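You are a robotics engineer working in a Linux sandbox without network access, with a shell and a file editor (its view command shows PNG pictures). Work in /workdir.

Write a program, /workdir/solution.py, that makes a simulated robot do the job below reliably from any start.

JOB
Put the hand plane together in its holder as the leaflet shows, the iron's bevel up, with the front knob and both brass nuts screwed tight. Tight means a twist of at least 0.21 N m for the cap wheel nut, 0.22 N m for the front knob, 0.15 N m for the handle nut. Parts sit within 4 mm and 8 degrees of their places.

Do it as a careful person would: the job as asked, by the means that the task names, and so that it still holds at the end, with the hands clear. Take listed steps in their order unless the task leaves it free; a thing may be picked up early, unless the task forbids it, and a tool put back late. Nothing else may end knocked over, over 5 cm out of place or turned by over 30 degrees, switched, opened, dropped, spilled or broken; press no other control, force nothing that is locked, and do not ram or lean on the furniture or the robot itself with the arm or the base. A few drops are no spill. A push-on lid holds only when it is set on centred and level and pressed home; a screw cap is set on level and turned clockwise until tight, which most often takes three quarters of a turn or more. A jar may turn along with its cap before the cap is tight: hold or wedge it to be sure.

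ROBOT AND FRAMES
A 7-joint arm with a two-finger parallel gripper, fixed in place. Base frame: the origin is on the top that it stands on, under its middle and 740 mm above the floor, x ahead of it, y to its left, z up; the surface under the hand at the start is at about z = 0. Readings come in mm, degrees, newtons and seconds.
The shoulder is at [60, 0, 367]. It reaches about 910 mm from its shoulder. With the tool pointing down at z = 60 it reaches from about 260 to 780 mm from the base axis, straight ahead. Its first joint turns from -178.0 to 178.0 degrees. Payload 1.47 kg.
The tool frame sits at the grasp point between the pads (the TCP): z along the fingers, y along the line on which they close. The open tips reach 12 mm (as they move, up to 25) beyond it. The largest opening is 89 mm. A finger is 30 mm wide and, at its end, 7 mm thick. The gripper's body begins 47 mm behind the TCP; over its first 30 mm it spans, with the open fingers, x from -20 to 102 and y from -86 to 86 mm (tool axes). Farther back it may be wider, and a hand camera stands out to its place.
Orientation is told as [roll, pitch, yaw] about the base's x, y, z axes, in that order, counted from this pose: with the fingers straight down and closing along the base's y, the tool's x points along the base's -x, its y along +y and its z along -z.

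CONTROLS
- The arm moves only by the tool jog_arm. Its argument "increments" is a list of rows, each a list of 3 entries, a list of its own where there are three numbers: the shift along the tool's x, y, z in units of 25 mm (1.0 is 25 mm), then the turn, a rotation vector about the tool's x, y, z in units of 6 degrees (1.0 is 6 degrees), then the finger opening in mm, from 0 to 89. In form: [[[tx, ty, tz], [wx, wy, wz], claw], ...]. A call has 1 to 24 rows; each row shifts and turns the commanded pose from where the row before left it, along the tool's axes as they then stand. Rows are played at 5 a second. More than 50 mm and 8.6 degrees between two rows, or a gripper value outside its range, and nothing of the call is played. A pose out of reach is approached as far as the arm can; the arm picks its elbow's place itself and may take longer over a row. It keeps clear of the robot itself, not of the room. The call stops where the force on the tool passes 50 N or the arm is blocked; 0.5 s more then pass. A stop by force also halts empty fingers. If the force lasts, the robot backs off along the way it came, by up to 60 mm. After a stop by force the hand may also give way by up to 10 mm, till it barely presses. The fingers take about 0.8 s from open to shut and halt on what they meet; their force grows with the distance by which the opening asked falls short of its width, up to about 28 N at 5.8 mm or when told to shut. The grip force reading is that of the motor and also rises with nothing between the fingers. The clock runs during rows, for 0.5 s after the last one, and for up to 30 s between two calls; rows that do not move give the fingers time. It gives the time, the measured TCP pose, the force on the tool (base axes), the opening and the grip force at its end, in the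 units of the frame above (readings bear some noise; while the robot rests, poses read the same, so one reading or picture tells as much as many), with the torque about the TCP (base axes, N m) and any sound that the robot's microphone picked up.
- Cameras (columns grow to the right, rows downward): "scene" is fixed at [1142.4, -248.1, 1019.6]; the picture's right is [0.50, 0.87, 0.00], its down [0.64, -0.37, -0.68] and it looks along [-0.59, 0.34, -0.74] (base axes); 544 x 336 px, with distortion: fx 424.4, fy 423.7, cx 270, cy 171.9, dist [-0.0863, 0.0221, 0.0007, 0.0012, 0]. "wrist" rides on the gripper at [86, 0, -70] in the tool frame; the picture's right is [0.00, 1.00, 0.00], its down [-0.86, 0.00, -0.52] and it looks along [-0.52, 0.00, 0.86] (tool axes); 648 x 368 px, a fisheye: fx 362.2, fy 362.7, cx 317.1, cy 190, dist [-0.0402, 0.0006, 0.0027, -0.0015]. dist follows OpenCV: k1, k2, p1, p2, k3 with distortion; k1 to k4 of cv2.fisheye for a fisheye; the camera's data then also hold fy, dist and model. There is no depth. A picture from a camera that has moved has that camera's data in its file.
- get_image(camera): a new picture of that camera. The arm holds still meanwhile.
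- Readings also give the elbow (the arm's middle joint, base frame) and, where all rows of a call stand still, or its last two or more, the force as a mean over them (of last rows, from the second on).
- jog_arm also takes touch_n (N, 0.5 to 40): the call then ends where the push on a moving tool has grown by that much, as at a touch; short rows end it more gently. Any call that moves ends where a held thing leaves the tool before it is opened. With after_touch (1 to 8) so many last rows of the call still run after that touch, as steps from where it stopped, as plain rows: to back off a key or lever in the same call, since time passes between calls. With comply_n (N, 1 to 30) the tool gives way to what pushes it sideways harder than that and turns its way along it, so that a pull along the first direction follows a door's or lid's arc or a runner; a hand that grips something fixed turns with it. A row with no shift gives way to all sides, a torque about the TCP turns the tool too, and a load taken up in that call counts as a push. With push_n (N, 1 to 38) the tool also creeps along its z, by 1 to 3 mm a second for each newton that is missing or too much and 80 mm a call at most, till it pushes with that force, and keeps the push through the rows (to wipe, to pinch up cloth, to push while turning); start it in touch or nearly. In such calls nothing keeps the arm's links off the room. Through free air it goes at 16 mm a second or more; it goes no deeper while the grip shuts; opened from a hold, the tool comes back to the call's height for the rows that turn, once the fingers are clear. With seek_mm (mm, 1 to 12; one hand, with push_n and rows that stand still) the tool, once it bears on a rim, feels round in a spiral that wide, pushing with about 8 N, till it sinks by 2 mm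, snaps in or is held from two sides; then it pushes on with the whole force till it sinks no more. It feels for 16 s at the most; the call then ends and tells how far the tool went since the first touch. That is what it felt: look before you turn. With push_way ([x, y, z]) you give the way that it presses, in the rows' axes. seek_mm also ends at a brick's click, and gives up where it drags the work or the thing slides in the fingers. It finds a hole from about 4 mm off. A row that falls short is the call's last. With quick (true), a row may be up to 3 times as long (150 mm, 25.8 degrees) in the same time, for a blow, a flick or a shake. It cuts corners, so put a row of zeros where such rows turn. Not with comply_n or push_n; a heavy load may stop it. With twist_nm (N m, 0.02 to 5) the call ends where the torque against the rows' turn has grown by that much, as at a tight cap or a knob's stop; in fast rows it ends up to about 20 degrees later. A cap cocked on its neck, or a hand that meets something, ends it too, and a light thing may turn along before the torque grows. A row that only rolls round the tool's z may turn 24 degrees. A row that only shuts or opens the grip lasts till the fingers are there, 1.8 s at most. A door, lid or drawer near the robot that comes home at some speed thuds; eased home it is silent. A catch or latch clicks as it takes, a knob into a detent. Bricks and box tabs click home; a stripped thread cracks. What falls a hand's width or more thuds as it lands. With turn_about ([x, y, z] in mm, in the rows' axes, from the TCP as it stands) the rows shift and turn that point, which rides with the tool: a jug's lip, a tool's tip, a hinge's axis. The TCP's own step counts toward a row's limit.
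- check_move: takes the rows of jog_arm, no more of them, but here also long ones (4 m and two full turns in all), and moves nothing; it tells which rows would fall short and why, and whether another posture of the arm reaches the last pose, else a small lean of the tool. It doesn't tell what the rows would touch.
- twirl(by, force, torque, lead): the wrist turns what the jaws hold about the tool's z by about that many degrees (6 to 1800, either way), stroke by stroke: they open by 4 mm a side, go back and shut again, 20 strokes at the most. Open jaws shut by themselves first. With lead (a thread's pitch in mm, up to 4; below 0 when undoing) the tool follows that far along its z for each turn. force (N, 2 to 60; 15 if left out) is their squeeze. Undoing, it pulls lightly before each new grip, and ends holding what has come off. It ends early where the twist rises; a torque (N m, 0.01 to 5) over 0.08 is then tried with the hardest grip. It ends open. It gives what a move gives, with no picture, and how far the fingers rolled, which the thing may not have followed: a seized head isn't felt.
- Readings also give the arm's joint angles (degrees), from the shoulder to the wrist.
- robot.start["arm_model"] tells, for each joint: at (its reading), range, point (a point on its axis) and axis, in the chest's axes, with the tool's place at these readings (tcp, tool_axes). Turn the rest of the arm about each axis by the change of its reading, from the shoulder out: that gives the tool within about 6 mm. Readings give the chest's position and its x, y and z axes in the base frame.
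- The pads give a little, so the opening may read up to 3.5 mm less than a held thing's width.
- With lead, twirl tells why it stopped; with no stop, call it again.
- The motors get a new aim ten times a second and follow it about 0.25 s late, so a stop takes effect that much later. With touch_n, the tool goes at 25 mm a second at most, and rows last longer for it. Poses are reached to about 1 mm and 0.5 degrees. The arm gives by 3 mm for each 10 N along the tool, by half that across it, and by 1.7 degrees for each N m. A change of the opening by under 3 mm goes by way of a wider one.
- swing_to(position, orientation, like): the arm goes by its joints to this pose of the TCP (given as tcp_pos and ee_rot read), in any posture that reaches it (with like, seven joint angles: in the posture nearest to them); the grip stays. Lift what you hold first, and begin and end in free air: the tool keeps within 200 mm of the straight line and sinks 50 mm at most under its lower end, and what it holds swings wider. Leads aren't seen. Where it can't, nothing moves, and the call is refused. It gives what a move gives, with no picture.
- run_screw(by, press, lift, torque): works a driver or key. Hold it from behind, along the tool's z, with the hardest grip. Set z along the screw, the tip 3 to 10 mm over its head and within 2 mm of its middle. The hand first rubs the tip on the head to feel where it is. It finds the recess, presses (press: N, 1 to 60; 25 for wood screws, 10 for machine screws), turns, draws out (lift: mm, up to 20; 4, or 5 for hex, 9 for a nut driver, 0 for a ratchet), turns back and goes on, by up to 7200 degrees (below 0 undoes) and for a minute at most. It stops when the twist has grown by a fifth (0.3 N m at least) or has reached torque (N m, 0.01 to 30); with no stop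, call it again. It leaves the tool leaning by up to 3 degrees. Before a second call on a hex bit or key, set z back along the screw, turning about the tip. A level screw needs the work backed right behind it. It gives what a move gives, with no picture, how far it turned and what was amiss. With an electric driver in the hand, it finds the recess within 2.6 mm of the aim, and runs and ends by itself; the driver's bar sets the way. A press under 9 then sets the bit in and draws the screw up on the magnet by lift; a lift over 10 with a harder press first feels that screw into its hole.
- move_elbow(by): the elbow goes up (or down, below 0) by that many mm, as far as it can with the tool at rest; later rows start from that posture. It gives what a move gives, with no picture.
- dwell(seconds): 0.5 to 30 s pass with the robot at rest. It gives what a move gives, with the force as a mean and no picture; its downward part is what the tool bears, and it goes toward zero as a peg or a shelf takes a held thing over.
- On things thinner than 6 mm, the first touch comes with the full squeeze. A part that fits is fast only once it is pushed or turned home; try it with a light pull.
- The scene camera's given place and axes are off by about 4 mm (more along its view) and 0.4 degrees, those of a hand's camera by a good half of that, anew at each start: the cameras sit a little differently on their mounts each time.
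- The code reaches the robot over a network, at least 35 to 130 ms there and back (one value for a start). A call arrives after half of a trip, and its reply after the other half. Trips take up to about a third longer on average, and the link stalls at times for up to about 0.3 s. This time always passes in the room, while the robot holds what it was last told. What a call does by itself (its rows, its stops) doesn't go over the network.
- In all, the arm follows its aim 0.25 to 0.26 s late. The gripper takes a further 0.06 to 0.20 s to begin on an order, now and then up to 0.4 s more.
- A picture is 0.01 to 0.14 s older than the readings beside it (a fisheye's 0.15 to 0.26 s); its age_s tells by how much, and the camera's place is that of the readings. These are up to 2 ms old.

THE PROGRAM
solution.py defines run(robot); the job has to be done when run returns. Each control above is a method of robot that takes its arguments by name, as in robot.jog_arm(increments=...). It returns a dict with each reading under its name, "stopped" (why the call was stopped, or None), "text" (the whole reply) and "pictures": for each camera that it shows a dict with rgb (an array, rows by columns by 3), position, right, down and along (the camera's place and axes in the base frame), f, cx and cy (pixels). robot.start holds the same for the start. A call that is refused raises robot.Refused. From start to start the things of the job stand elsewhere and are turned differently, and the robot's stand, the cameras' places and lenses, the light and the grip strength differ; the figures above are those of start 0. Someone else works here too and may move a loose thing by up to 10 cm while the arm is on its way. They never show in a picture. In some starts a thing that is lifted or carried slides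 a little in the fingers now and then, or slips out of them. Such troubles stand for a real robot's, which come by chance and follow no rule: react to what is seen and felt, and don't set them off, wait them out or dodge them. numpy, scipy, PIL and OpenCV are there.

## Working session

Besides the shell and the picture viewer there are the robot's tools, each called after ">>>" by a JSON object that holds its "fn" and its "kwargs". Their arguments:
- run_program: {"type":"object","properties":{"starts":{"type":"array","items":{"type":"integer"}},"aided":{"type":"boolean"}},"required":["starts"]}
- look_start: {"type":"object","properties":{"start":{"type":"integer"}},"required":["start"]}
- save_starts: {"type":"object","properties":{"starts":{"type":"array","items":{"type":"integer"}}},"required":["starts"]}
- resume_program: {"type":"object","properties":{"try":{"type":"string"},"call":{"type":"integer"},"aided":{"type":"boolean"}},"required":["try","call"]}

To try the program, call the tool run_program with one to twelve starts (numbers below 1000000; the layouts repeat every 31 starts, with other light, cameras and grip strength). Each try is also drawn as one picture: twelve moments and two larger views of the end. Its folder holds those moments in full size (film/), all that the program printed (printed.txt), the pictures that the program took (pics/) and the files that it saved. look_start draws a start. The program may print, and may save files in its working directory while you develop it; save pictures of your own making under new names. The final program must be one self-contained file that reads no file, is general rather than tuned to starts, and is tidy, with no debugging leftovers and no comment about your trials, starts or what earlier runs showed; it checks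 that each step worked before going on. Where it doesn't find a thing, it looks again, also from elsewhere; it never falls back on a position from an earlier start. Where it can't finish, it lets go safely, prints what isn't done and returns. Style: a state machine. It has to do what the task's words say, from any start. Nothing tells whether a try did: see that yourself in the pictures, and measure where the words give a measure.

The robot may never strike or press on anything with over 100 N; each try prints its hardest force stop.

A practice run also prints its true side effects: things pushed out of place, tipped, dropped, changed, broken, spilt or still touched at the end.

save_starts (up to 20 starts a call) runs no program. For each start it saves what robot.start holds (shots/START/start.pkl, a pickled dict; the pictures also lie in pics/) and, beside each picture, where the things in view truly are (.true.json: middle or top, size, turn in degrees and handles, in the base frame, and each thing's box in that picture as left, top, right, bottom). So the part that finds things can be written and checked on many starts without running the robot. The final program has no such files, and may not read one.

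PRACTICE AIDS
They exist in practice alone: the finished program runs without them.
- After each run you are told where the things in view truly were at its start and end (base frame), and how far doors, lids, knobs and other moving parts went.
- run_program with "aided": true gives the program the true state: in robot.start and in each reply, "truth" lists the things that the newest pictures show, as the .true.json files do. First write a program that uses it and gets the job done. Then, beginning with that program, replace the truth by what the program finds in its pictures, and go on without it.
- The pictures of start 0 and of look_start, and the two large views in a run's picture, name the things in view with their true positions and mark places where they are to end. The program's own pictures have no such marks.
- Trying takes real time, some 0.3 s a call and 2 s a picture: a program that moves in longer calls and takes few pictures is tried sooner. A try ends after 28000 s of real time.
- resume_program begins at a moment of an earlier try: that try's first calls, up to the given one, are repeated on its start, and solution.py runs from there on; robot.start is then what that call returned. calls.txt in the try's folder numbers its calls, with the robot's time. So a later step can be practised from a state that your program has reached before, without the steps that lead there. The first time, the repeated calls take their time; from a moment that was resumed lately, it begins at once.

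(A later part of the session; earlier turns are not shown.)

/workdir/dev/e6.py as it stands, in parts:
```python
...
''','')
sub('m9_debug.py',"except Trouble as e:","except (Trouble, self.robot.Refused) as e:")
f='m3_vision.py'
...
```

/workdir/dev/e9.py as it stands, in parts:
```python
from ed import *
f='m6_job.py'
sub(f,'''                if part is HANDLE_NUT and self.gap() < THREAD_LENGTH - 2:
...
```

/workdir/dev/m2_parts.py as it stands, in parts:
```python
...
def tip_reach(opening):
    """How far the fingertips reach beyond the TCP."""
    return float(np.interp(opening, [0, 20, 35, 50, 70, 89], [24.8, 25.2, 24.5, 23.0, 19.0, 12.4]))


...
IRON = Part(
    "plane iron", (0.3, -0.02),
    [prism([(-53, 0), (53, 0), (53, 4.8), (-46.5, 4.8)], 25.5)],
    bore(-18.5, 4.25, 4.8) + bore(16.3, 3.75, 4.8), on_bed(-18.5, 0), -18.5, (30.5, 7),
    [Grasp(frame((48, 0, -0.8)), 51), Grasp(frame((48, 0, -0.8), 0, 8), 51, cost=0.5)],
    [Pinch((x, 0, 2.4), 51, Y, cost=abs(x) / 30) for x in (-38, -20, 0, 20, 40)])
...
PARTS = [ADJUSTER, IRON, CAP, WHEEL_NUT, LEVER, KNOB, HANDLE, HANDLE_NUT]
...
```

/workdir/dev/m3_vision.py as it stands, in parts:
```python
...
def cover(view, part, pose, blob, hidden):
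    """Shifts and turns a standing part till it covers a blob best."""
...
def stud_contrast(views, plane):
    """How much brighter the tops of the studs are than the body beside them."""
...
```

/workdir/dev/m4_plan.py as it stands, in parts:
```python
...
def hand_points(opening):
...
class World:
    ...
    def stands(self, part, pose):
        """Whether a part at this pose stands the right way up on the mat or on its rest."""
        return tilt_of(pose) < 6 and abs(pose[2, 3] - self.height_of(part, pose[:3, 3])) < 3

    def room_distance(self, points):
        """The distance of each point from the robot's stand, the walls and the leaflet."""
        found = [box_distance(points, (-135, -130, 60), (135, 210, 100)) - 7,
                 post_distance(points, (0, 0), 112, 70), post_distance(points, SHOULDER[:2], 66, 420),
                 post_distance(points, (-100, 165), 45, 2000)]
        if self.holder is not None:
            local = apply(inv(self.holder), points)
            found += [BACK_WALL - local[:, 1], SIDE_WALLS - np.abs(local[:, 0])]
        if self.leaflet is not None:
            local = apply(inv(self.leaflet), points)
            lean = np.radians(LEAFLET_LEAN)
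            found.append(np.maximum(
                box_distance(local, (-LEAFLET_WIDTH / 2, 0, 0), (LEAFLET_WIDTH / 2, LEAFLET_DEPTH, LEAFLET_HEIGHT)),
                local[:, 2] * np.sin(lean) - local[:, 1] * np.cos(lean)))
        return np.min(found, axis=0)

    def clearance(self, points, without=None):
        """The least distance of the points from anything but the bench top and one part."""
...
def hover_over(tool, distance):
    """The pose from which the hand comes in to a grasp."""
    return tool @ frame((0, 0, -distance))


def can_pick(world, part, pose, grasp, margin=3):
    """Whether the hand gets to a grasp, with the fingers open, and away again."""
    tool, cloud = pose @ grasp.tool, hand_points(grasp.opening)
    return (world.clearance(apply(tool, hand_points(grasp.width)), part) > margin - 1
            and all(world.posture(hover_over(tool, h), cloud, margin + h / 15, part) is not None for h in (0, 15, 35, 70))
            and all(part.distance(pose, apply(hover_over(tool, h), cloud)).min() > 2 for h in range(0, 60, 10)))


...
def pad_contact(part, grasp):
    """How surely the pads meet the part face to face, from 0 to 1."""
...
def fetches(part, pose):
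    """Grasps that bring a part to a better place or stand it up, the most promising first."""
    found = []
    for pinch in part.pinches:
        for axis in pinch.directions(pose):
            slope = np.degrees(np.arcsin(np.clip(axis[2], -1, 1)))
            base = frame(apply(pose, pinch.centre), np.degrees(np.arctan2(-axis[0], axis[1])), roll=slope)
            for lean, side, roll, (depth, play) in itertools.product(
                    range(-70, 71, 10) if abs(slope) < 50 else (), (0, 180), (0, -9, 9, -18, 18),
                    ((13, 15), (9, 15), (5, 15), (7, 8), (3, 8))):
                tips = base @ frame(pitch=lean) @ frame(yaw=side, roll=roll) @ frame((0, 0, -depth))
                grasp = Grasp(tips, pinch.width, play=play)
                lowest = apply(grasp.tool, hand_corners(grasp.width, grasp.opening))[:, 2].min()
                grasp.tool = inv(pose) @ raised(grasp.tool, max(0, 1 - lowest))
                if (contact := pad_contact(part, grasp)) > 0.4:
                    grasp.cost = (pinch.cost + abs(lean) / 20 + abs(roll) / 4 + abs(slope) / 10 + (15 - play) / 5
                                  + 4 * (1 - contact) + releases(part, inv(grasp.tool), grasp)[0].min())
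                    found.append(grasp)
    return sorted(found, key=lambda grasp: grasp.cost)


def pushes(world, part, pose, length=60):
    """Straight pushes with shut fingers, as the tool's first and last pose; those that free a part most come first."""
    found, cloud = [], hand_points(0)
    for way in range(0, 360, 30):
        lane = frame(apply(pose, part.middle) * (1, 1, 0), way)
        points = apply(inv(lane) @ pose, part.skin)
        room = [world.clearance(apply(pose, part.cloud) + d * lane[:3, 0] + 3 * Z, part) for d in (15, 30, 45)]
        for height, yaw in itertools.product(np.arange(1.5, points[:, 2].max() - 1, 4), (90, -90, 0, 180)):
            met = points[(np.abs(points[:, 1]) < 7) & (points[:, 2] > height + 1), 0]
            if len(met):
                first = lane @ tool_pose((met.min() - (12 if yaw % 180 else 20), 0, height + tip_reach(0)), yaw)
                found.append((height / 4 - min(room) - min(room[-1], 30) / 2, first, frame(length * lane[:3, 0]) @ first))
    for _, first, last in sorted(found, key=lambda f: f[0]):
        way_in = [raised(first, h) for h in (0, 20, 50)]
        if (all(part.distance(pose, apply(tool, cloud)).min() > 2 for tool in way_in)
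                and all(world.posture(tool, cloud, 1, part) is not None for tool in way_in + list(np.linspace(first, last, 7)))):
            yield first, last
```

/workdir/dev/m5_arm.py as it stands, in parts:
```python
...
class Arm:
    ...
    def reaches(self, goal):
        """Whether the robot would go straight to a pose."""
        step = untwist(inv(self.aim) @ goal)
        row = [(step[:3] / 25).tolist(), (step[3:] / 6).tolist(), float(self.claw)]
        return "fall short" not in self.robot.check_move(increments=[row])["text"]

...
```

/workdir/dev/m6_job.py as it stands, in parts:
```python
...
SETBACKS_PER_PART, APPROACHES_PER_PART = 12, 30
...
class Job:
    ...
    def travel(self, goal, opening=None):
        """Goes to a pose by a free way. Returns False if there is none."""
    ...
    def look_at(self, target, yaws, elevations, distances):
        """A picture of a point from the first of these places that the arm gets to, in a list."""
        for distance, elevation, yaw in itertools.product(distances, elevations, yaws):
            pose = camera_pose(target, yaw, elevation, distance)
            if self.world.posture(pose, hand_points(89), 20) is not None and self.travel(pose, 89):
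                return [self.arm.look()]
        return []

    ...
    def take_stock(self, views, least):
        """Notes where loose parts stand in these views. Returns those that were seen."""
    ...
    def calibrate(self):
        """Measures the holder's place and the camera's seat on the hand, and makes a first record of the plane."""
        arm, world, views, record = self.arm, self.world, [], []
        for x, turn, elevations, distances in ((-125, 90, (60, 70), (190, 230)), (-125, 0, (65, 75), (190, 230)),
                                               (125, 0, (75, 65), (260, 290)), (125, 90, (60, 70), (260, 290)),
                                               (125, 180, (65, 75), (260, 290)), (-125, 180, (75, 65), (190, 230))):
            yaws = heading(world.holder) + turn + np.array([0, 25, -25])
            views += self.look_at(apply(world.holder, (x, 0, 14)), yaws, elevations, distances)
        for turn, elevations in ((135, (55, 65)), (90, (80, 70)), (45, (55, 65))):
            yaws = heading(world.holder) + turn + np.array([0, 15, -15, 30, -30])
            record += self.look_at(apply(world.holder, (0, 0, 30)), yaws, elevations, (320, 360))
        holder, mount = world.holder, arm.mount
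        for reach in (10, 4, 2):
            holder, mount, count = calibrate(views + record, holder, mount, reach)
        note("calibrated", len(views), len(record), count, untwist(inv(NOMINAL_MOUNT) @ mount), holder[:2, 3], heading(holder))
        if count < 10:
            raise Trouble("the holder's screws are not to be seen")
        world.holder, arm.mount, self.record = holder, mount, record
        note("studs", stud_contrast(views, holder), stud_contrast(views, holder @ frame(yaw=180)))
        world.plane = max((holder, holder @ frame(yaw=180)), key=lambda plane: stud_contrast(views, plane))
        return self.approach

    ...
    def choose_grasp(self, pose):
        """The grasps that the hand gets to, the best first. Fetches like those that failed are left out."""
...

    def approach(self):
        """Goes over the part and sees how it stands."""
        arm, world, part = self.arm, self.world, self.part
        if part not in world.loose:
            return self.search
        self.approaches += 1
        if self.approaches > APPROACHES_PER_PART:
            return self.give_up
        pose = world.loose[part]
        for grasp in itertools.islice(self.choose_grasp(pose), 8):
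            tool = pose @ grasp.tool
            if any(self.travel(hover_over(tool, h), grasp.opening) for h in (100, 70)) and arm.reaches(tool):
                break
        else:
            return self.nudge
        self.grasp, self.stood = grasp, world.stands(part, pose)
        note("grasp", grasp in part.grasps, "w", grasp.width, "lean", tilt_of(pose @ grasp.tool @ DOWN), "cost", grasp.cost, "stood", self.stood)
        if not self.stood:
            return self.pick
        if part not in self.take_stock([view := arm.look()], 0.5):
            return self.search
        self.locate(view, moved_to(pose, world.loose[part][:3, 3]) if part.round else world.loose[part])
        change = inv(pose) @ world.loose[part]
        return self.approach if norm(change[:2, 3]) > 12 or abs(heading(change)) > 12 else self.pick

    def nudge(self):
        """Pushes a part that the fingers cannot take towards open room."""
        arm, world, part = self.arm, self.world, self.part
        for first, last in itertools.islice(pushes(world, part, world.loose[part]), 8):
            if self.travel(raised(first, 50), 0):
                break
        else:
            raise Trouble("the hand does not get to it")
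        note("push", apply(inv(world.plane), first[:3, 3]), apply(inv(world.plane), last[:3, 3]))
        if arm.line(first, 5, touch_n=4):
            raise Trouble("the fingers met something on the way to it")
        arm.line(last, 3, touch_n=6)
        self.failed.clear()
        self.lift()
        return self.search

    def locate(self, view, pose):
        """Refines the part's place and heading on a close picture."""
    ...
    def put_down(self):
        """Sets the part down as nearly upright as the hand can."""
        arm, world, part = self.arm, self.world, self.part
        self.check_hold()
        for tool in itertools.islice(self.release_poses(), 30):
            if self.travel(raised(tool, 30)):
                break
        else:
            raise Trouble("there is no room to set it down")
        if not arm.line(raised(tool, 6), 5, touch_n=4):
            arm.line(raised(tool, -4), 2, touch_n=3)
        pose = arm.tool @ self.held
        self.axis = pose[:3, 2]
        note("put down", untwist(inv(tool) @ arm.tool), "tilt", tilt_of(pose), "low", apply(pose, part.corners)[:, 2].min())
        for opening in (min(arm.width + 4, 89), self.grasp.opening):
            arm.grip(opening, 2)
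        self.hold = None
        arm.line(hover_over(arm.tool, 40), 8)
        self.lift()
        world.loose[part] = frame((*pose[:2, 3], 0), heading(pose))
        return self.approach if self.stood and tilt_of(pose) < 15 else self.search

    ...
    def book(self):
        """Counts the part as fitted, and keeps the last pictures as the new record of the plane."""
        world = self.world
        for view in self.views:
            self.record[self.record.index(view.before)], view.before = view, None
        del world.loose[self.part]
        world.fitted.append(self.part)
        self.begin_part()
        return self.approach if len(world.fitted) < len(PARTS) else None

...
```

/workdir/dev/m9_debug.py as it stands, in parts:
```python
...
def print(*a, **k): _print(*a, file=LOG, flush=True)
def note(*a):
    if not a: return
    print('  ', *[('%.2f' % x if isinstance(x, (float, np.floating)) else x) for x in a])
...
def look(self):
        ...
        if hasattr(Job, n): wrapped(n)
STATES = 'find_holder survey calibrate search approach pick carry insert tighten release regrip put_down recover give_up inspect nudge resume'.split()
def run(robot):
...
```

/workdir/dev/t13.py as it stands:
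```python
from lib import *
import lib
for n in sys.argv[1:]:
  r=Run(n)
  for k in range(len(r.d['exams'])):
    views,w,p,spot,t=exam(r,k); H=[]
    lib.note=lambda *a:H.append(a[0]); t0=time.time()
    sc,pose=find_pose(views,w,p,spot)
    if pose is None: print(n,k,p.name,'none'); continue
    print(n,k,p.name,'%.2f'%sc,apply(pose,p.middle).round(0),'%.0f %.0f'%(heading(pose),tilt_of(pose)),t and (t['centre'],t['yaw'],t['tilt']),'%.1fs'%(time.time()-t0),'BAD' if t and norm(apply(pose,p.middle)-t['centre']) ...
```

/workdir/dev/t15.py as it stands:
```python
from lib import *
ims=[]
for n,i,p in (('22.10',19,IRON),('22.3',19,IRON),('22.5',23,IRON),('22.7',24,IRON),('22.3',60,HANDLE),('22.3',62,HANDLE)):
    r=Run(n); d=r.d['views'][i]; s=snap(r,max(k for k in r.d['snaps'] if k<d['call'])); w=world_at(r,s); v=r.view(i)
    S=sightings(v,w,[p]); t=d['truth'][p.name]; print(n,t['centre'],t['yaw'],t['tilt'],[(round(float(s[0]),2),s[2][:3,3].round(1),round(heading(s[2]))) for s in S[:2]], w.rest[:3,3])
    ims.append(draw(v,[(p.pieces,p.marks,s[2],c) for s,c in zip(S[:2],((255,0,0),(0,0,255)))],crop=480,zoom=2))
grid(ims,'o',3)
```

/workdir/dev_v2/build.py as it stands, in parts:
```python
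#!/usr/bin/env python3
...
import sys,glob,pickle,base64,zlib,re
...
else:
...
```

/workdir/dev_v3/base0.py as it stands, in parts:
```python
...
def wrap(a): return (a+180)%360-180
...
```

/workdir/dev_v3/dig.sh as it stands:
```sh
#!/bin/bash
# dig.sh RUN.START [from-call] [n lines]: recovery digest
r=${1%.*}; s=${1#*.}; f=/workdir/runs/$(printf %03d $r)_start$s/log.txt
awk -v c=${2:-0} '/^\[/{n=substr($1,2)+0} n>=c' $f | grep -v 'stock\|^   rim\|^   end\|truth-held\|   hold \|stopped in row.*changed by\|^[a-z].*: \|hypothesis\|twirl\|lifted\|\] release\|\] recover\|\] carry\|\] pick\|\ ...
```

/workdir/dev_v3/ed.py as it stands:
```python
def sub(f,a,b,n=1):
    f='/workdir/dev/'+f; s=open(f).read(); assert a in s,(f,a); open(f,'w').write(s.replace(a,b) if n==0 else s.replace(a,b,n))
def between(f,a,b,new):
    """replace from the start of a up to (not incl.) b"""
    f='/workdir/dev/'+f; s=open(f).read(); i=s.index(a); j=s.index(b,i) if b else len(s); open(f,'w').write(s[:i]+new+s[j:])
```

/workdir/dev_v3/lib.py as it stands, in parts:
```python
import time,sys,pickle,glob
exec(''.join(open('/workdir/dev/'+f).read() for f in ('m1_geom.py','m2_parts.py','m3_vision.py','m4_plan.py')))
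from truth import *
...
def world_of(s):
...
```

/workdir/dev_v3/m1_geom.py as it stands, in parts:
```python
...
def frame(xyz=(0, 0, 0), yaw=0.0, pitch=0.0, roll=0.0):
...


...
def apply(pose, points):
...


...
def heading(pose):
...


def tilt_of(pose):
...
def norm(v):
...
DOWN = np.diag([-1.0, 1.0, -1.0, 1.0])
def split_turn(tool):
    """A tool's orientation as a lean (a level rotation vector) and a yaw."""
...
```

```bash
cd /workdir/dev; sed -i "s/for n,i,p in .*/for n,i,p in (('25.11',23,IRON),('25.13',27,IRON),('25.13',28,IRON),('25.13',29,IRON),('25.13',30,IRON),('22.7',24,IRON)):/" t15.py; python3 t15.py; grep -A28 -m1 "approach plane iron" ../runs/025_start13/log.txt | cut -c1-130
```

```text
25.11 [205.0, 115.0, 16.0] 29.0 0 [(0.83, array([203.2, 114.4,  14. ]), -151), (0.77, array([203.2, 114.4,  14. ]), 29)] [203.51 115.31   0.  ]
25.13 [180.0, -12.0, 16.0] -48.0 0 [(0.85, array([178. ,  -8.8,  14. ]), 132), (0.77, array([178. ,  -8.8,  14. ]), -48)] [180.29 -10.97   0.  ]
25.13 [180.0, -12.0, 16.0] -48.0 0 [(0.79, array([176.9,  -8.8,  14. ]), 132), (0.76, array([176.9,  -8.8,  14. ]), -48)] [180.29 -10.97   0.  ]
25.13 [180.0, -12.0, 16.0] -48.0 0 [(0.84, array([176.9,  -8. ,  14. ]), 132), (0.76, array([176.9,  -8. ,  14. ]), -48)] [180.29 -10.97   0.  ]
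25.13 [180.0, -12.0, 16.0] -48.0 0 [(0.76, array([176.4,  -7.6,  14. ]), -48), (0.75, array([176.4,  -7.6,  14. ]), 132)] [180.29 -10.97   0.  ]
22.7 [188.0, -21.0, 16.0] -37.0 0 [(0.82, array([185. , -18.7,  14. ]), 143), (0.77, array([185.1, -18.7,  14. ]), -37)] [186.41 -22.74   0.  ]
(966, 1449, 3)
[96 t=156 v27] approach plane iron
   grasp False w 51 lean 20.00 cost 4.08 stood True
      truth plane iron [180.0, -12.0, 16.0] -48.0 0 [14.0, 19.0]
   stock cap wheel nut 0.93 lever cap 0.89 plane iron 0.85 plane iron 0.83- lever cap 0.56- mouth lever 0.54-
   located [178.01  -8.79] 131.52 0.72
[99 t=163 v28] approach plane iron
   grasp False w 51 lean 30.00 cost 5.20 stood True
   stock cap wheel nut 0.93 lever cap 0.88 plane iron 0.76 plane iron 0.75- lever cap 0.56- mouth lever 0.54-
   located [180.17 -12.45] -48.36 0.82
[101 t=166 v29] approach plane iron
   grasp False w 51 lean 20.00 cost 4.08 stood True
   stock cap wheel nut 0.92 lever cap 0.89 plane iron 0.79 plane iron 0.75- mouth lever 0.55- lever cap 0.54-
   located [176.85  -8.03] 131.64 0.67
[103 t=168 v30] approach plane iron
   grasp False w 51 lean 30.00 cost 5.29 stood True
   stock cap wheel nut 0.91 lever cap 0.87 plane iron 0.77 plane iron 0.76- lever cap 0.63- mouth lever 0.53-
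   located [178.48  -9.93] 131.57 0.55
[105 t=171 v31] pick plane iron
   located [178.49  -9.72] 131.71 0.52
   gripped 51.00 27.80 [-0.8, -0.2, 0.1] [ 0.83  0.18 -0.12 -0.24 -0.    0.1 ]
   lifted 51.00 [-0.2, 0.4, -1.6]
[117 t=192 v33] put_down plane iron
      truth-held [ 2.7 -3.2 -6.2] yaw -180 tilt 25/0
   hold 0.00 5.50 match 0.76 width 51.00 gap 261.21
    #122 stopped stopped in row 5: the force on the tool changed by
   put down [ 0.01  0.05  3.    0.03 -0.1   0.07] tilt 4.90 low -2.58
[126 t=206 v34] approach plane iron
   grasp True w 51 lean 0.00 cost 0.00 stood True
      truth plane iron [384.0, -328.0, 3.0] -49.0 0 [0.0, 5.0]
```

View /workdir/pics/o.png

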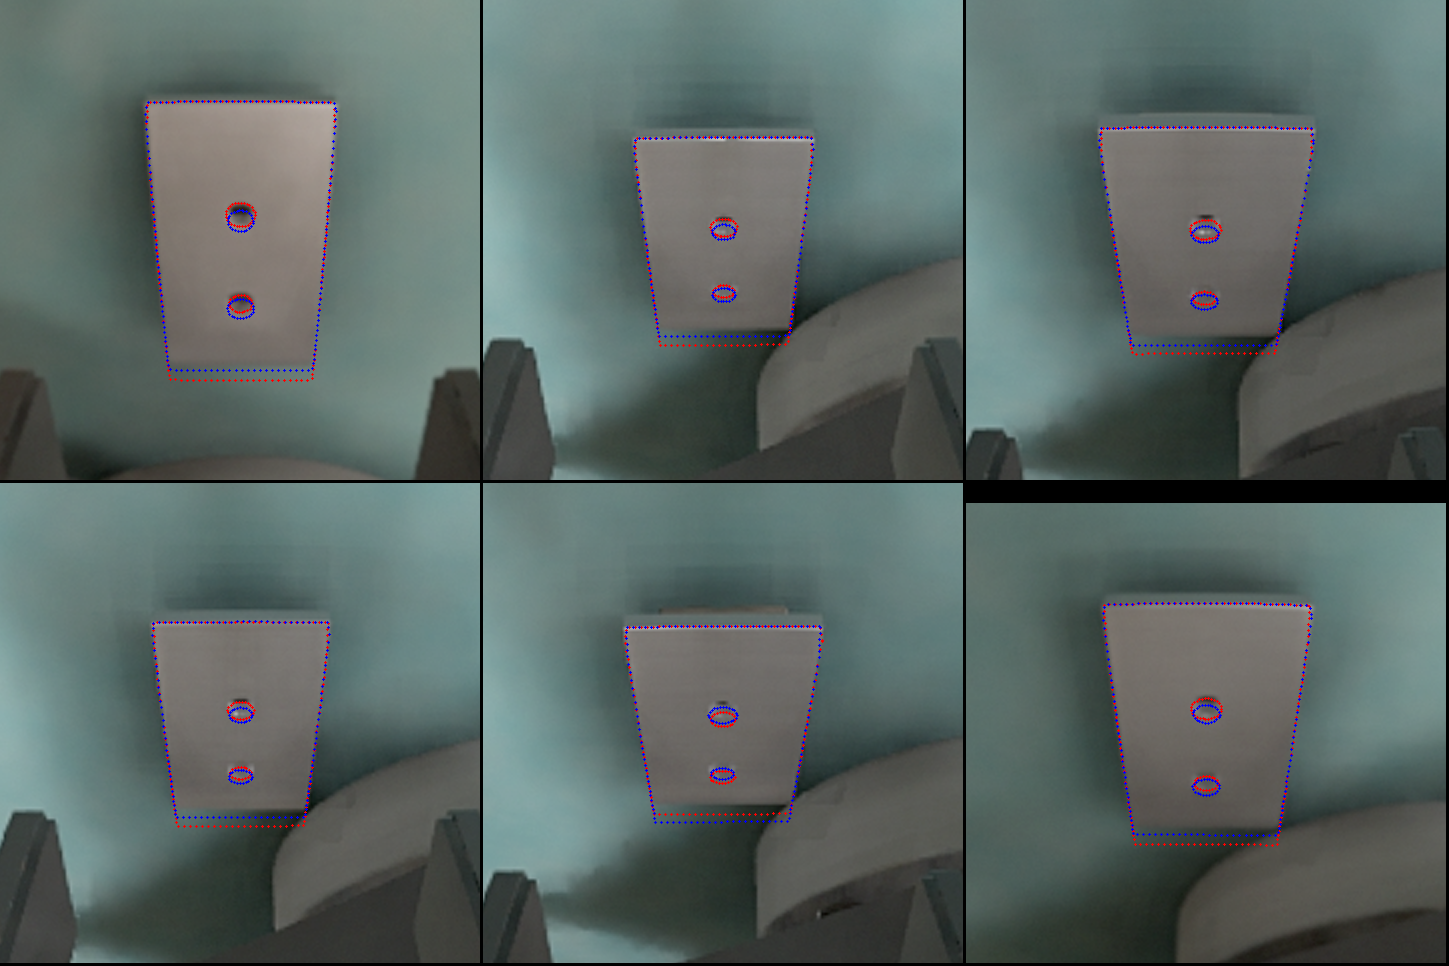

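```bash
cd /workdir/dev; cat > e12.py <<'E'
from ed import *
f='m6_job.py'
between(f,'    def approach(self):','    def nudge(self):','''    def size_up(self):
        """Sees from both sides which way round a standing part is."""
        world, part, views = self.world, self.part, []
        if part not in world.loose:
            return self.search
        if part.round:
            return self.approach
        pose = world.loose[part]
        for side in (90, -90):
            views += self.look_at(apply(pose, part.middle), heading(pose) + side + np.array([0, 25, -25, 50, -50]),
                                  (65, 55, 78), part.size + np.array([110, 160]))
        return self.approach if part in self.take_stock(views, 0.6) else self.search

    def approach(self):
        """Goes over the part and sees that it is still there."""
        arm, world, part = self.arm, self.world, self.part
        self.approaches += 1
        if self.approaches > APPROACHES_PER_PART:
            return self.give_up
        pose = world.loose[part]
        for grasp in itertools.islice(self.choose_grasp(pose), 8):
            tool = pose @ grasp.tool
            if any(self.travel(hover_over(tool, h), grasp.opening) for h in (100, 70)) and arm.reaches(tool):
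                break
        else:
            return self.nudge
        self.grasp, self.stood = grasp, world.stands(part, pose)
        note("grasp", grasp in part.grasps, "w", grasp.width, "lean", tilt_of(pose @ grasp.tool @ DOWN), "cost", grasp.cost, "stood", self.stood)
        if not self.stood:
            return self.pick
        seen = self.take_stock([view := arm.look()], 0.5).get(part)
        if seen is None:
            return self.search
        turn = 0 if part.round else wrap(2 * (heading(seen) - heading(pose))) / 2
        if norm((seen - pose)[:3, 3]) > 12 or abs(turn) > 12:
            return self.size_up
        self.locate(view, frame(seen[:3, 3], heading(pose) + turn))
        return self.pick

''')
sub(f,'''key=lambda plane: stud_contrast(views, plane))
        return self.approach''','''key=lambda plane: stud_contrast(views, plane))
        return self.size_up''')
sub(f,"return self.approach if self.stood and tilt_of(pose) < 15 else self.search","return self.size_up if self.stood and tilt_of(pose) < 15 else self.search")
sub(f,"return self.approach if len(world.fitted) < len(PARTS) else None","return self.size_up if len(world.fitted) < len(PARTS) else None")
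sub('m9_debug.py',"nudge resume'","nudge resume size_up'")
sub('dig.sh',"'stock","'\\] size_up\\|\\] resume\\|stock")
E
python3 e12.py; time python3 t_plan.py | cut -c1-230
```

```text
0 1.9s  lever: w22 lean10 cost0.8 c1.0 -> tilt0 drop-0.0 lean10; plane handle*
1 1.4s er cap: w44 lean0 cost0.0 c1.0 -> tilt0 drop0.0 lean0
2 1.1s 
3 2.7s plane iron*; le nut: w20 lean10 cost0.8 c1.0 -> tilt0 drop0.0 lean10
4 3.5s e iron: w51 lean20 cost3.7 c1.0 -> tilt5 drop1.0 lean15; handle: w24 lean10 cost0.8 c1.0 -> tilt0 drop0.0 lean10; le nut: w20 lean10 cost0.8 c1.0 -> tilt0 drop0.0 lean10
5 2.6s e iron: w51 lean0 cost1.9 c1.0 -> tilt0 drop3.6 lean0; le nut: w20 lean10 cost0.8 c1.0 -> tilt0 drop0.0 lean10
6 5.4s e iron: None; er cap: w44 lean0 cost0.0 c1.0 -> tilt0 drop0.0 lean0;  lever: w22 lean10 cost0.8 c1.0 -> tilt0 drop0.0 lean10
7 2.6s e iron: w51 lean20 cost4.1 c1.0 -> tilt5 drop0.0 lean15; handle: w24 lean20 cost1.7 c1.0 -> tilt0 drop0.0 lean20
8 2.0s handle: w57 lean30 cost4.5 c1.0 -> tilt0 drop0.0 lean30
9 2.1s t knob: w38 lean10 cost0.8 c1.0 -> tilt0 drop0.0 lean10
10 2.9s  lever: w22 lean30 cost2.5 c1.0 -> tilt0 drop0.0 lean30; le nut: w20 lean30 cost2.5 c1.0 -> tilt0 drop0.0 lean30
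11 3.0s e iron: w51 lean10 cost2.6 c1.0 -> tilt5 drop-0.0 lean5;  lever: w22 lean10 cost0.8 c1.0 -> tilt0 drop-0.0 lean10; handle: w24 lean10 cost0.8 c1.0 -> tilt0 drop0.0 lean10
12 2.5s plane iron*;  lever: w22 lean10 cost0.8 c1.0 -> tilt0 drop0.0 lean10; handle: w57 lean20 cost3.7 c1.0 -> tilt0 drop-0.0 lean20
13 3.1s juster: w18 lean10 cost0.8 c1.0 -> tilt0 drop0.0 lean10; e iron: w51 lean20 cost4.1 c1.0 -> tilt5 drop0.0 lean15
14 2.4s er cap: w44 lean0 cost0.0 c1.0 -> tilt0 drop0.0 lean0; le nut: w20 lean10 cost0.8 c1.0 -> tilt0 drop-0.0 lean10
15 2.6s handle: w57 lean30 cost4.5 c1.0 -> tilt0 drop0.0 lean30
16 1.9s plane iron*; handle: w24 lean30 cost2.5 c1.0 -> tilt0 drop0.0 lean30
17 2.5s  lever: w22 lean20 cost1.7 c1.0 -> tilt0 drop-0.0 lean20; le nut: w20 lean10 cost0.8 c1.0 -> tilt0 drop-0.0 lean10
18 1.2s 
19 1.7s  lever: w5 lean20 cost4.1 c1.0 -> tilt0 drop-0.0 lean20
20 2.4s  lever: w5 lean0 cost1.0 c1.0 -> tilt0 drop0.0 lean0; handle: w24 lean0 cost0.5 c1.0 -> tilt0 drop0.0 lean0
21 1.3s er cap: w44 lean0 cost0.0 c1.0 -> tilt0 drop0.0 lean0
22 1.9s e iron: w51 lean10 cost3.2 c1.0 -> tilt5 drop0.0 lean5
23 1.1s 
24 3.8s juster: w18 lean13 cost3.3 c1.0 -> tilt0 drop0.0 lean13; e iron: w51 lean20 cost3.7 c1.0 -> tilt5 drop2.7 lean15
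25 1.8s plane iron*; mouth lever*; le nut: w20 lean10 cost0.8 c1.0 -> tilt0 drop0.0 lean10
26 3.7s juster: w18 lean30 cost2.5 c1.0 -> tilt0 drop0.0 lean30; e iron: w51 lean20 cost4.1 c1.0 -> tilt5 drop0.0 lean15; er cap: w44 lean20 cost1.7 c1.0 -> tilt0 drop0.0 lean20; mouth lever*
27 2.7s plane iron*; er cap: w44 lean0 cost0.0 c1.0 -> tilt0 drop0.0 lean0; handle: w57 lean40 cost5.3 c1.0 -> tilt0 drop-0.0 lean40
28 1.8s handle: w24 lean30 cost2.5 c1.0 -> tilt0 drop0.0 lean30
29 1.9s e iron: w51 lean20 cost3.7 c1.0 -> tilt5 drop1.0 lean15
30 1.2s 
real	1m13.156s
user	1m13.129s
sys	0m0.063s
```

```bash
cd /workdir/dev; cat > e13.py <<'E'
from ed import *
f='m4_plan.py'
sub(f,"(135, 210, 100)) - 7,","(135, 210, 100)) - 5,")
sub(f,"(0, -9, 9, -18, 18),\n","(0, -7, 7, -13, 13, -19, 19),\n")
sub(f,"((13, 15), (9, 15), (5, 15), (7, 8), (3, 8))):","((13, 15), (9, 15), (5, 15), (11, 8), (7, 8), (3, 8))):")
sub(f,'''        room = [world.clearance(apply(pose, part.cloud) + d * lane[:3, 0] + 3 * Z, part) for d in (15, 30, 45)]
''','''        room = [min(world.clearance(apply(pose, part.cloud) + d * lane[:3, 0] + 3 * Z, part),
                    world.room_distance(apply(lane, [(d, 0, 90)]))[0] - 70) for d in (15, 30, 45)]
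''')
E
python3 e13.py; cat > t15.py <<'E'
from lib import *
w=world_of(6); p=IRON; pose=w.loose[p]; t0=time.time(); F=fetches(p,pose); print(len(F),time.time()-t0)
for m in (3,1):
  n=0
  for g in F:
    if can_pick(w,p,pose,g,m):
        print(m,'%.1f'%g.cost,apply(g.tool,(0,0,tip_reach(51))),g.opening,'%.2f'%pad_contact(p,g),split_turn(g.tool)[0],'%.1f'%w.room_distance(apply(pose@g.tool,hand_points(g.opening))).min()); n+=1
        if n>9: break
E
python3 t15.py
```

```text
2460 1.1867625713348389
3 8.7 [-38.    -2.92  -5.69] 66 0.88 [-13.   0.   0.] 4.3
3 8.7 [-38.    -2.92  -5.69] 66 0.88 [-13.   0.   0.] 4.3
3 8.9 [-38.    -2.02  -5.69] 66 0.85 [-13.   0.   0.] 5.2
3 8.9 [-38.    -2.02  -5.69] 66 0.85 [-13.   0.   0.] 5.2
3 8.9 [-17.8   -2.92  -3.2 ] 66 0.75 [-13.07  -9.83   0.  ] 4.4
3 8.9 [-17.8   -2.92  -3.2 ] 66 0.75 [-13.07  -9.83   0.  ] 4.4
3 9.0 [-18.48  -2.02  -3.2 ] 66 0.73 [-13.07  -9.83   0.  ] 5.3
3 9.0 [-18.48  -2.02  -3.2 ] 66 0.73 [-13.07  -9.83   0.  ] 5.3
3 9.1 [-35.8   -2.92  -3.2 ] 66 0.73 [-13.07  -9.83   0.  ] 8.1
3 9.1 [-35.8   -2.92  -3.2 ] 66 0.73 [-13.07  -9.83   0.  ] 8.1
1 8.7 [-38.    -2.92  -5.69] 66 0.88 [-13.   0.   0.] 4.3
1 8.7 [-38.    -2.92  -5.69] 66 0.88 [-13.   0.   0.] 4.3
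1 8.8 [-20.    -2.02  -5.69] 66 0.85 [-13.   0.   0.] 1.3
1 8.8 [-20.    -2.02  -5.69] 66 0.85 [-13.   0.   0.] 1.3
1 8.8 [ 1.52 -2.02 -3.2 ] 66 0.74 [-13.07  -9.83   0.  ] 1.6
1 8.8 [ 1.52 -2.02 -3.2 ] 66 0.74 [-13.07  -9.83   0.  ] 1.6
1 8.9 [-38.    -2.02  -5.69] 66 0.85 [-13.   0.   0.] 5.2
1 8.9 [-38.    -2.02  -5.69] 66 0.85 [-13.   0.   0.] 5.2
1 8.9 [-17.8   -2.92  -3.2 ] 66 0.75 [-13.07  -9.83   0.  ] 4.4
1 8.9 [-17.8   -2.92  -3.2 ] 66 0.75 [-13.07  -9.83   0.  ] 4.4
```

```bash
cd /workdir/dev
./build.py maxt=6
```

```text
built 1991 lines
```

>>> {"fn": "run_program", "kwargs": {"starts": [6,8,12,14,15,16,17,19,20,26], "aided": true}}

```text
start 6: the program ran to its end; ended at 1359 s after 557 calls; force stops 0; side effects: none; picture: runs/027_start6/film.png
truly, at the start (base frame, mm): depth adjuster middle [296.0, 249.0, 10.0], turned -42.0 degrees; plane iron middle [21.0, 273.0, 16.0], turned -13.0 degrees; lever cap middle [98.0, 487.0, 10.0], turned -33.0 degrees; mouth lever middle [758.0, 270.0, 10.0], turned 53.0 degrees; plane handle middle [389.0, 262.0, 50.0], turned 170.0 degrees; cap wheel nut middle [379.0, 203.0, 14.0], turned -157.0 degrees; front knob middle [479.0, 197.0, 27.0], turned 27.0 degrees; handle nut middle [609.0, 164.0, 8.0], turned 35.0 degrees; plane body middle [350.0, 350.0, 67.0], turned 0.0 degrees; leaflet middle [384.0, 565.0, 133.0], turned 2.0 degrees; iron rest middle [22.0, 273.0, 7.0], turned -13.0 degrees
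truly, at the end (base frame, mm): depth adjuster middle [379.0, 349.0, 22.0], turned 0.0 degrees; plane iron middle [336.0, 350.0, 25.0], turned 0.0 degrees; lever cap middle [330.0, 349.0, 37.0], turned 0.0 degrees; mouth lever middle [234.0, 350.0, 28.0], turned 0.0 degrees; plane handle middle [456.0, 350.0, 68.0], turned 0.0 degrees; cap wheel nut middle [318.0, 350.0, 53.0], turned 156.0 degrees; front knob middle [245.0, 350.0, 47.0], turned -60.0 degrees; handle nut middle [456.0, 349.0, 125.0], turned 54.0 degrees; plane body middle [350.0, 350.0, 67.0], turned 0.0 degrees; leaflet middle [384.0, 565.0, 133.0], turned 2.0 degrees; iron rest middle [22.0, 273.0, 7.0], turned -13.0 degrees
END calls 557 t 1358.8 pictures 128 cpu 71 ; FITTED 8 troubles 0

start 8: the program ran to its end; ended at 1084 s after 418 calls; force stops 0; side effects: none; picture: runs/027_start8/film.png
truly, at the start (base frame, mm): depth adjuster middle [394.0, 250.0, 10.0], turned -39.0 degrees; plane iron middle [151.0, 268.0, 16.0], turned 1.0 degrees; lever cap middle [118.0, 346.0, 10.0], turned 8.0 degrees; mouth lever middle [528.0, 102.0, 10.0], turned 86.0 degrees; plane handle middle [796.0, 332.0, 50.0], turned -41.0 degrees; cap wheel nut middle [428.0, 120.0, 14.0], turned -98.0 degrees; front knob middle [568.0, 233.0, 27.0], turned 62.0 degrees; handle nut middle [614.0, 140.0, 8.0], turned -98.0 degrees; plane body middle [450.0, 350.0, 67.0], turned 0.0 degrees; iron rest middle [152.0, 268.0, 7.0], turned 1.0 degrees; leaflet middle [412.0, 538.0, 133.0], turned 8.0 degrees
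truly, at the end (base frame, mm): depth adjuster middle [479.0, 349.0, 22.0], turned -1.0 degrees; plane iron middle [435.0, 350.0, 25.0], turned 0.0 degrees; lever cap middle [429.0, 351.0, 37.0], turned 0.0 degrees; mouth lever middle [334.0, 351.0, 28.0], turned 0.0 degrees; plane handle middle [556.0, 351.0, 68.0], turned 0.0 degrees; cap wheel nut middle [418.0, 350.0, 53.0], turned -149.0 degrees; front knob middle [345.0, 350.0, 47.0], turned -22.0 degrees; handle nut middle [556.0, 350.0, 125.0], turned -81.0 degrees; plane body middle [450.0, 350.0, 67.0], turned 0.0 degrees; leaflet middle [412.0, 538.0, 133.0], turned 8.0 degrees; iron rest middle [152.0, 268.0, 7.0], turned 1.0 degrees
END calls 418 t 1084.1 pictures 103 cpu 37 ; FITTED 8 troubles 0

start 12: the program ran to its end; ended at 1392 s after 586 calls; force stops 0; side effects: none; picture: runs/027_start12/film.png
truly, at the start (base frame, mm): depth adjuster middle [356.0, 158.0, 10.0], turned -82.0 degrees; plane iron middle [185.0, 214.0, 16.0], turned -4.0 degrees; lever cap middle [232.0, 303.0, 10.0], turned -18.0 degrees; mouth lever middle [253.0, 134.0, 10.0], turned -101.0 degrees; plane handle middle [798.0, 282.0, 50.0], turned -94.0 degrees; cap wheel nut middle [475.0, 124.0, 14.0], turned -85.0 degrees; front knob middle [603.0, 99.0, 27.0], turned -132.0 degrees; handle nut middle [761.0, 116.0, 8.0], turned -18.0 degrees; leaflet middle [411.0, 493.0, 133.0], turned -3.0 degrees
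truly, at the end (base frame, mm): depth adjuster middle [528.0, 299.0, 22.0], turned 0.0 degrees; plane iron middle [485.0, 299.0, 25.0], turned 0.0 degrees; lever cap middle [479.0, 300.0, 37.0], turned 0.0 degrees; mouth lever middle [384.0, 300.0, 28.0], turned -1.0 degrees; plane handle middle [606.0, 300.0, 68.0], turned 0.0 degrees; cap wheel nut middle [468.0, 300.0, 53.0], turned -134.0 degrees; front knob middle [395.0, 300.0, 47.0], turned 116.0 degrees; handle nut middle [606.0, 299.0, 125.0], turned -1.0 degrees; plane body middle [500.0, 300.0, 67.0], turned 0.0 degrees; leaflet middle [411.0, 493.0, 133.0], turned -3.0 degrees; iron rest middle [186.0, 214.0, 7.0], turned -4.0 degrees
TROUBLE insert mouth lever it has shifted in the fingers ; TROUBLE pick front knob it does not lie where it was seen ; TROUBLE put_down plane handle the arm was stopped on its way (stopped  ; END calls 586 t 1391.6 pictures 139 cpu 55 ; FITTED 8 troubles 3

start 14: the program ran to its end; ended at 1306 s after 528 calls; force stops 0; side effects: none; picture: runs/027_start14/film.png
truly, at the start (base frame, mm): depth adjuster middle [307.0, 243.0, 10.0], turned 65.0 degrees; plane iron middle [125.0, 329.0, 16.0], turned 3.0 degrees; lever cap middle [247.0, 458.0, 10.0], turned -1.0 degrees; mouth lever middle [466.0, 147.0, 10.0], turned -143.0 degrees; plane handle middle [644.0, 289.0, 50.0], turned 83.0 degrees; cap wheel nut middle [414.0, 293.0, 14.0], turned -8.0 degrees; front knob middle [550.0, 212.0, 27.0], turned 0.0 degrees; handle nut middle [704.0, 330.0, 8.0], turned -13.0 degrees; plane body middle [450.0, 400.0, 67.0], turned 0.0 degrees
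truly, at the end (base frame, mm): depth adjuster middle [479.0, 400.0, 22.0], turned -1.0 degrees; plane iron middle [436.0, 401.0, 26.0], turned 0.0 degrees; lever cap middle [429.0, 400.0, 37.0], turned 0.0 degrees; mouth lever middle [333.0, 401.0, 28.0], turned 0.0 degrees; plane handle middle [557.0, 399.0, 68.0], turned 0.0 degrees; cap wheel nut middle [418.0, 400.0, 53.0], turned -157.0 degrees; front knob middle [345.0, 400.0, 47.0], turned -54.0 degrees; handle nut middle [556.0, 400.0, 125.0], turned 63.0 degrees; plane body middle [450.0, 400.0, 67.0], turned 0.0 degrees; leaflet middle [370.0, 622.0, 133.0], turned -1.0 degrees; iron rest middle [126.0, 329.0, 7.0], turned 2.0 degrees
TROUBLE approach cap wheel nut it does not lie where it was seen ; END calls 528 t 1305.5 pictures 121 cpu 54 ; FITTED 8 troubles 1

start 15: the program ran to its end; ended at 1271 s after 515 calls; force stops 0; side effects: none; picture: runs/027_start15/film.png
truly, at the start (base frame, mm): depth adjuster middle [565.0, 266.0, 10.0], turned 65.0 degrees; plane iron middle [275.0, 218.0, 16.0], turned 2.0 degrees; lever cap middle [256.0, 519.0, 10.0], turned -4.0 degrees; mouth lever middle [697.0, 194.0, 10.0], turned 161.0 degrees; plane handle middle [751.0, 424.0, 50.0], turned -85.0 degrees; cap wheel nut middle [376.0, 286.0, 14.0], turned -169.0 degrees; front knob middle [706.0, 285.0, 27.0], turned 176.0 degrees; handle nut middle [681.0, 145.0, 8.0], turned 8.0 degrees; plane body middle [500.0, 400.0, 67.0], turned 0.0 degrees; leaflet middle [542.0, 623.0, 133.0], turned 1.0 degrees
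truly, at the end (base frame, mm): depth adjuster middle [529.0, 400.0, 22.0], turned 0.0 degrees; plane iron middle [486.0, 401.0, 26.0], turned 0.0 degrees; lever cap middle [479.0, 400.0, 37.0], turned 0.0 degrees; mouth lever middle [383.0, 400.0, 28.0], turned 0.0 degrees; plane handle middle [607.0, 400.0, 68.0], turned 0.0 degrees; cap wheel nut middle [468.0, 400.0, 53.0], turned 17.0 degrees; front knob middle [395.0, 401.0, 47.0], turned 117.0 degrees; handle nut middle [606.0, 399.0, 125.0], turned -52.0 degrees; plane body middle [500.0, 400.0, 67.0], turned 0.0 degrees; iron rest middle [276.0, 218.0, 7.0], turned 2.0 degrees; leaflet middle [542.0, 623.0, 133.0], turned 1.0 degrees
TROUBLE pick cap wheel nut it does not lie where it was seen ; TROUBLE carry handle nut the arm was stopped on its way (stopped in ro ; END calls 515 t 1271.1 pictures 121 cpu 48 ; FITTED 8 troubles 2

start 16: the program ran to its end; ended at 27 s after 42 calls; force stops 0; side effects: none; picture: runs/027_start16/film.png
truly, at the start (base frame, mm): depth adjuster middle [228.0, 349.0, 10.0], turned -44.0 degrees; plane iron middle [214.0, 155.0, 16.0], turned -6.0 degrees; lever cap middle [199.0, 432.0, 10.0], turned -1.0 degrees; mouth lever middle [523.0, 272.0, 10.0], turned 125.0 degrees; plane handle middle [756.0, 355.0, 50.0], turned -26.0 degrees; cap wheel nut middle [374.0, 233.0, 14.0], turned 51.0 degrees; front knob middle [530.0, 187.0, 27.0], turned 117.0 degrees; handle nut middle [614.0, 170.0, 8.0], turned 87.0 degrees; iron rest middle [215.0, 155.0, 7.0], turned -6.0 degrees
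truly, at the end (base frame, mm): depth adjuster middle [228.0, 349.0, 10.0], turned -44.0 degrees; plane iron middle [214.0, 155.0, 16.0], turned -6.0 degrees; lever cap middle [199.0, 432.0, 10.0], turned -1.0 degrees; mouth lever middle [523.0, 272.0, 10.0], turned 125.0 degrees; plane handle middle [756.0, 355.0, 50.0], turned -26.0 degrees; cap wheel nut middle [374.0, 233.0, 14.0], turned 51.0 degrees; front knob middle [530.0, 187.0, 27.0], turned 117.0 degrees; handle nut middle [614.0, 170.0, 8.0], turned 87.0 degrees
be seen ; TROUBLE find_holder depth adjuster the holder is not to be seen ; TROUBLE find_holder depth adjuster the holder is not to be seen ; TROUBLE find_holder depth adjuster the holder is not to be seen ; TROUBLE find_holder depth adjuster the holder is not to be seen ; TROUBLE find_holder depth adjuster the holder is not to be seen ; END calls 42 t 25.5 pictures 18 cpu 10 ; FITTED 0 troubles 6

start 17: the program ran to its end; ended at 1298 s after 569 calls; force stops 0; side effects: none; picture: runs/027_start17/film.png
truly, at the start (base frame, mm): depth adjuster middle [286.0, 190.0, 10.0], turned -83.0 degrees; plane iron middle [271.0, 297.0, 16.0], turned -8.0 degrees; lever cap middle [187.0, 435.0, 10.0], turned -13.0 degrees; mouth lever middle [746.0, 356.0, 10.0], turned -157.0 degrees; plane handle middle [577.0, 102.0, 50.0], turned -29.0 degrees; cap wheel nut middle [393.0, 235.0, 14.0], turned 105.0 degrees; front knob middle [532.0, 206.0, 27.0], turned 163.0 degrees; handle nut middle [747.0, 264.0, 8.0], turned 12.0 degrees; iron rest middle [272.0, 297.0, 7.0], turned -8.0 degrees; plane body middle [500.0, 400.0, 67.0], turned 0.0 degrees
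truly, at the end (base frame, mm): depth adjuster middle [528.0, 400.0, 22.0], turned 0.0 degrees; plane iron middle [485.0, 400.0, 25.0], turned 0.0 degrees; lever cap middle [479.0, 400.0, 37.0], turned -1.0 degrees; mouth lever middle [382.0, 400.0, 28.0], turned 0.0 degrees; plane handle middle [606.0, 400.0, 68.0], turned 0.0 degrees; cap wheel nut middle [467.0, 399.0, 53.0], turned 59.0 degrees; front knob middle [394.0, 399.0, 47.0], turned 78.0 degrees; handle nut middle [605.0, 399.0, 125.0], turned 151.0 degrees; plane body middle [499.0, 399.0, 67.0], turned 0.0 degrees; iron rest middle [272.0, 297.0, 7.0], turned -8.0 degrees; leaflet middle [520.0, 601.0, 133.0], turned -6.0 degrees
TROUBLE pick lever cap the hand was stopped in lifting (stopped in row ; TROUBLE carry handle nut the arm was stopped on its way (stopped in ro ; END calls 569 t 1297.8 pictures 128 cpu 46 ; FITTED 8 troubles 2

start 19: the program ran to its end; ended at 1356 s after 570 calls; force stops 0; side effects: none; picture: runs/027_start19/film.png
truly, at the start (base frame, mm): depth adjuster middle [389.0, 154.0, 10.0], turned 151.0 degrees; plane iron middle [237.0, 297.0, 16.0], turned 39.0 degrees; lever cap middle [130.0, 443.0, 10.0], turned -6.0 degrees; mouth lever middle [761.0, 308.0, 10.0], turned 112.0 degrees; plane handle middle [561.0, 270.0, 50.0], turned 12.0 degrees; cap wheel nut middle [483.0, 250.0, 14.0], turned 1.0 degrees; front knob middle [525.0, 165.0, 27.0], turned 28.0 degrees; handle nut middle [623.0, 149.0, 8.0], turned 29.0 degrees; leaflet middle [406.0, 588.0, 133.0], turned 6.0 degrees; plane body middle [450.0, 400.0, 67.0], turned 0.0 degrees
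truly, at the end (base frame, mm): depth adjuster middle [478.0, 400.0, 22.0], turned 0.0 degrees; plane iron middle [435.0, 400.0, 25.0], turned 0.0 degrees; lever cap middle [429.0, 400.0, 37.0], turned 0.0 degrees; mouth lever middle [333.0, 399.0, 28.0], turned 0.0 degrees; plane handle middle [556.0, 399.0, 68.0], turned 0.0 degrees; cap wheel nut middle [418.0, 400.0, 53.0], turned -44.0 degrees; front knob middle [345.0, 400.0, 47.0], turned -38.0 degrees; handle nut middle [556.0, 400.0, 125.0], turned 47.0 degrees; plane body middle [450.0, 400.0, 67.0], turned 0.0 degrees; iron rest middle [237.0, 298.0, 7.0], turned 39.0 degrees; leaflet middle [406.0, 588.0, 133.0], turned 6.0 degrees
TROUBLE pick depth adjuster the fingers did not close on it ; TROUBLE insert plane handle it has shifted in the fingers ; END calls 570 t 1355.4 pictures 132 cpu 50 ; FITTED 8 troubles 2

start 20: the program ran to its end; ended at 1211 s after 469 calls; force stops 0; side effects: none; picture: runs/027_start20/film.png
truly, at the start (base frame, mm): depth adjuster middle [602.0, 249.0, 10.0], turned -161.0 degrees; plane iron middle [613.0, 352.0, 16.0], turned -134.0 degrees; lever cap middle [759.0, 170.0, 10.0], turned -127.0 degrees; mouth lever middle [272.0, -129.0, 10.0], turned 113.0 degrees; plane handle middle [220.0, -200.0, 50.0], turned 23.0 degrees; cap wheel nut middle [509.0, 127.0, 14.0], turned 153.0 degrees; front knob middle [409.0, 62.0, 27.0], turned -128.0 degrees; handle nut middle [406.0, -165.0, 8.0], turned 161.0 degrees; plane body middle [566.0, 0.0, 67.0], turned -135.0 degrees; leaflet middle [798.0, -49.0, 133.0], turned -135.0 degrees
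truly, at the end (base frame, mm): depth adjuster middle [545.0, -20.0, 22.0], turned -135.0 degrees; plane iron middle [576.0, 11.0, 25.0], turned -135.0 degrees; lever cap middle [580.0, 15.0, 37.0], turned -136.0 degrees; mouth lever middle [649.0, 83.0, 28.0], turned -135.0 degrees; plane handle middle [490.0, -74.0, 68.0], turned -136.0 degrees; cap wheel nut middle [588.0, 23.0, 53.0], turned 115.0 degrees; front knob middle [640.0, 74.0, 47.0], turned 123.0 degrees; handle nut middle [490.0, -75.0, 125.0], turned -169.0 degrees; plane body middle [565.0, 0.0, 67.0], turned -135.0 degrees; leaflet middle [798.0, -49.0, 133.0], turned -135.0 degrees; iron rest middle [612.0, 352.0, 7.0], turned -134.0 degrees
END calls 469 t 1211.1 pictures 110 cpu 41 ; FITTED 8 troubles 0

start 26: the program ran to its end; ended at 325 s after 139 calls; force stops 0; side effects: lp adjuster is still touched; picture: runs/027_start26/film.png
truly, at the start (base frame, mm): depth adjuster middle [194.0, 132.0, 10.0], turned 136.0 degrees; plane iron middle [205.0, -46.0, 16.0], turned -71.0 degrees; lever cap middle [250.0, 53.0, 10.0], turned -9.0 degrees; mouth lever middle [336.0, -68.0, 10.0], turned 159.0 degrees; plane handle middle [451.0, -349.0, 50.0], turned 8.0 degrees; cap wheel nut middle [337.0, -233.0, 14.0], turned -19.0 degrees; front knob middle [466.0, -222.0, 27.0], turned -24.0 degrees; handle nut middle [658.0, -231.0, 8.0], turned -99.0 degrees; plane body middle [495.0, -71.0, 67.0], turned -45.0 degrees; leaflet middle [638.0, 101.0, 133.0], turned -45.0 degrees; iron rest middle [206.0, -47.0, 7.0], turned -71.0 degrees
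truly, at the end (base frame, mm): depth adjuster middle [420.0, -256.0, 461.0], turned -121.0 degrees; plane iron middle [205.0, -46.0, 16.0], turned -71.0 degrees; lever cap middle [250.0, 53.0, 10.0], turned -9.0 degrees; mouth lever middle [336.0, -68.0, 10.0], turned 159.0 degrees; plane handle middle [451.0, -349.0, 50.0], turned 8.0 degrees; cap wheel nut middle [337.0, -233.0, 14.0], turned -19.0 degrees; front knob middle [466.0, -222.0, 27.0], turned -24.0 degrees; handle nut middle [658.0, -231.0, 8.0], turned -99.0 degrees
LE pick depth adjuster the hand was stopped in lifting (stopped i ; TROUBLE put_down depth adjuster it found no way there; nothing moved ; TROUBLE put_down depth adjuster there is no room to set it down ; TROUBLE put_down depth adjuster there is no room to set it down ; TROUBLE put_down depth adjuster there is no room to set it down ; END calls 139 t 325.2 pictures 39 cpu 265 ; FITTED 0 troubles 6
```

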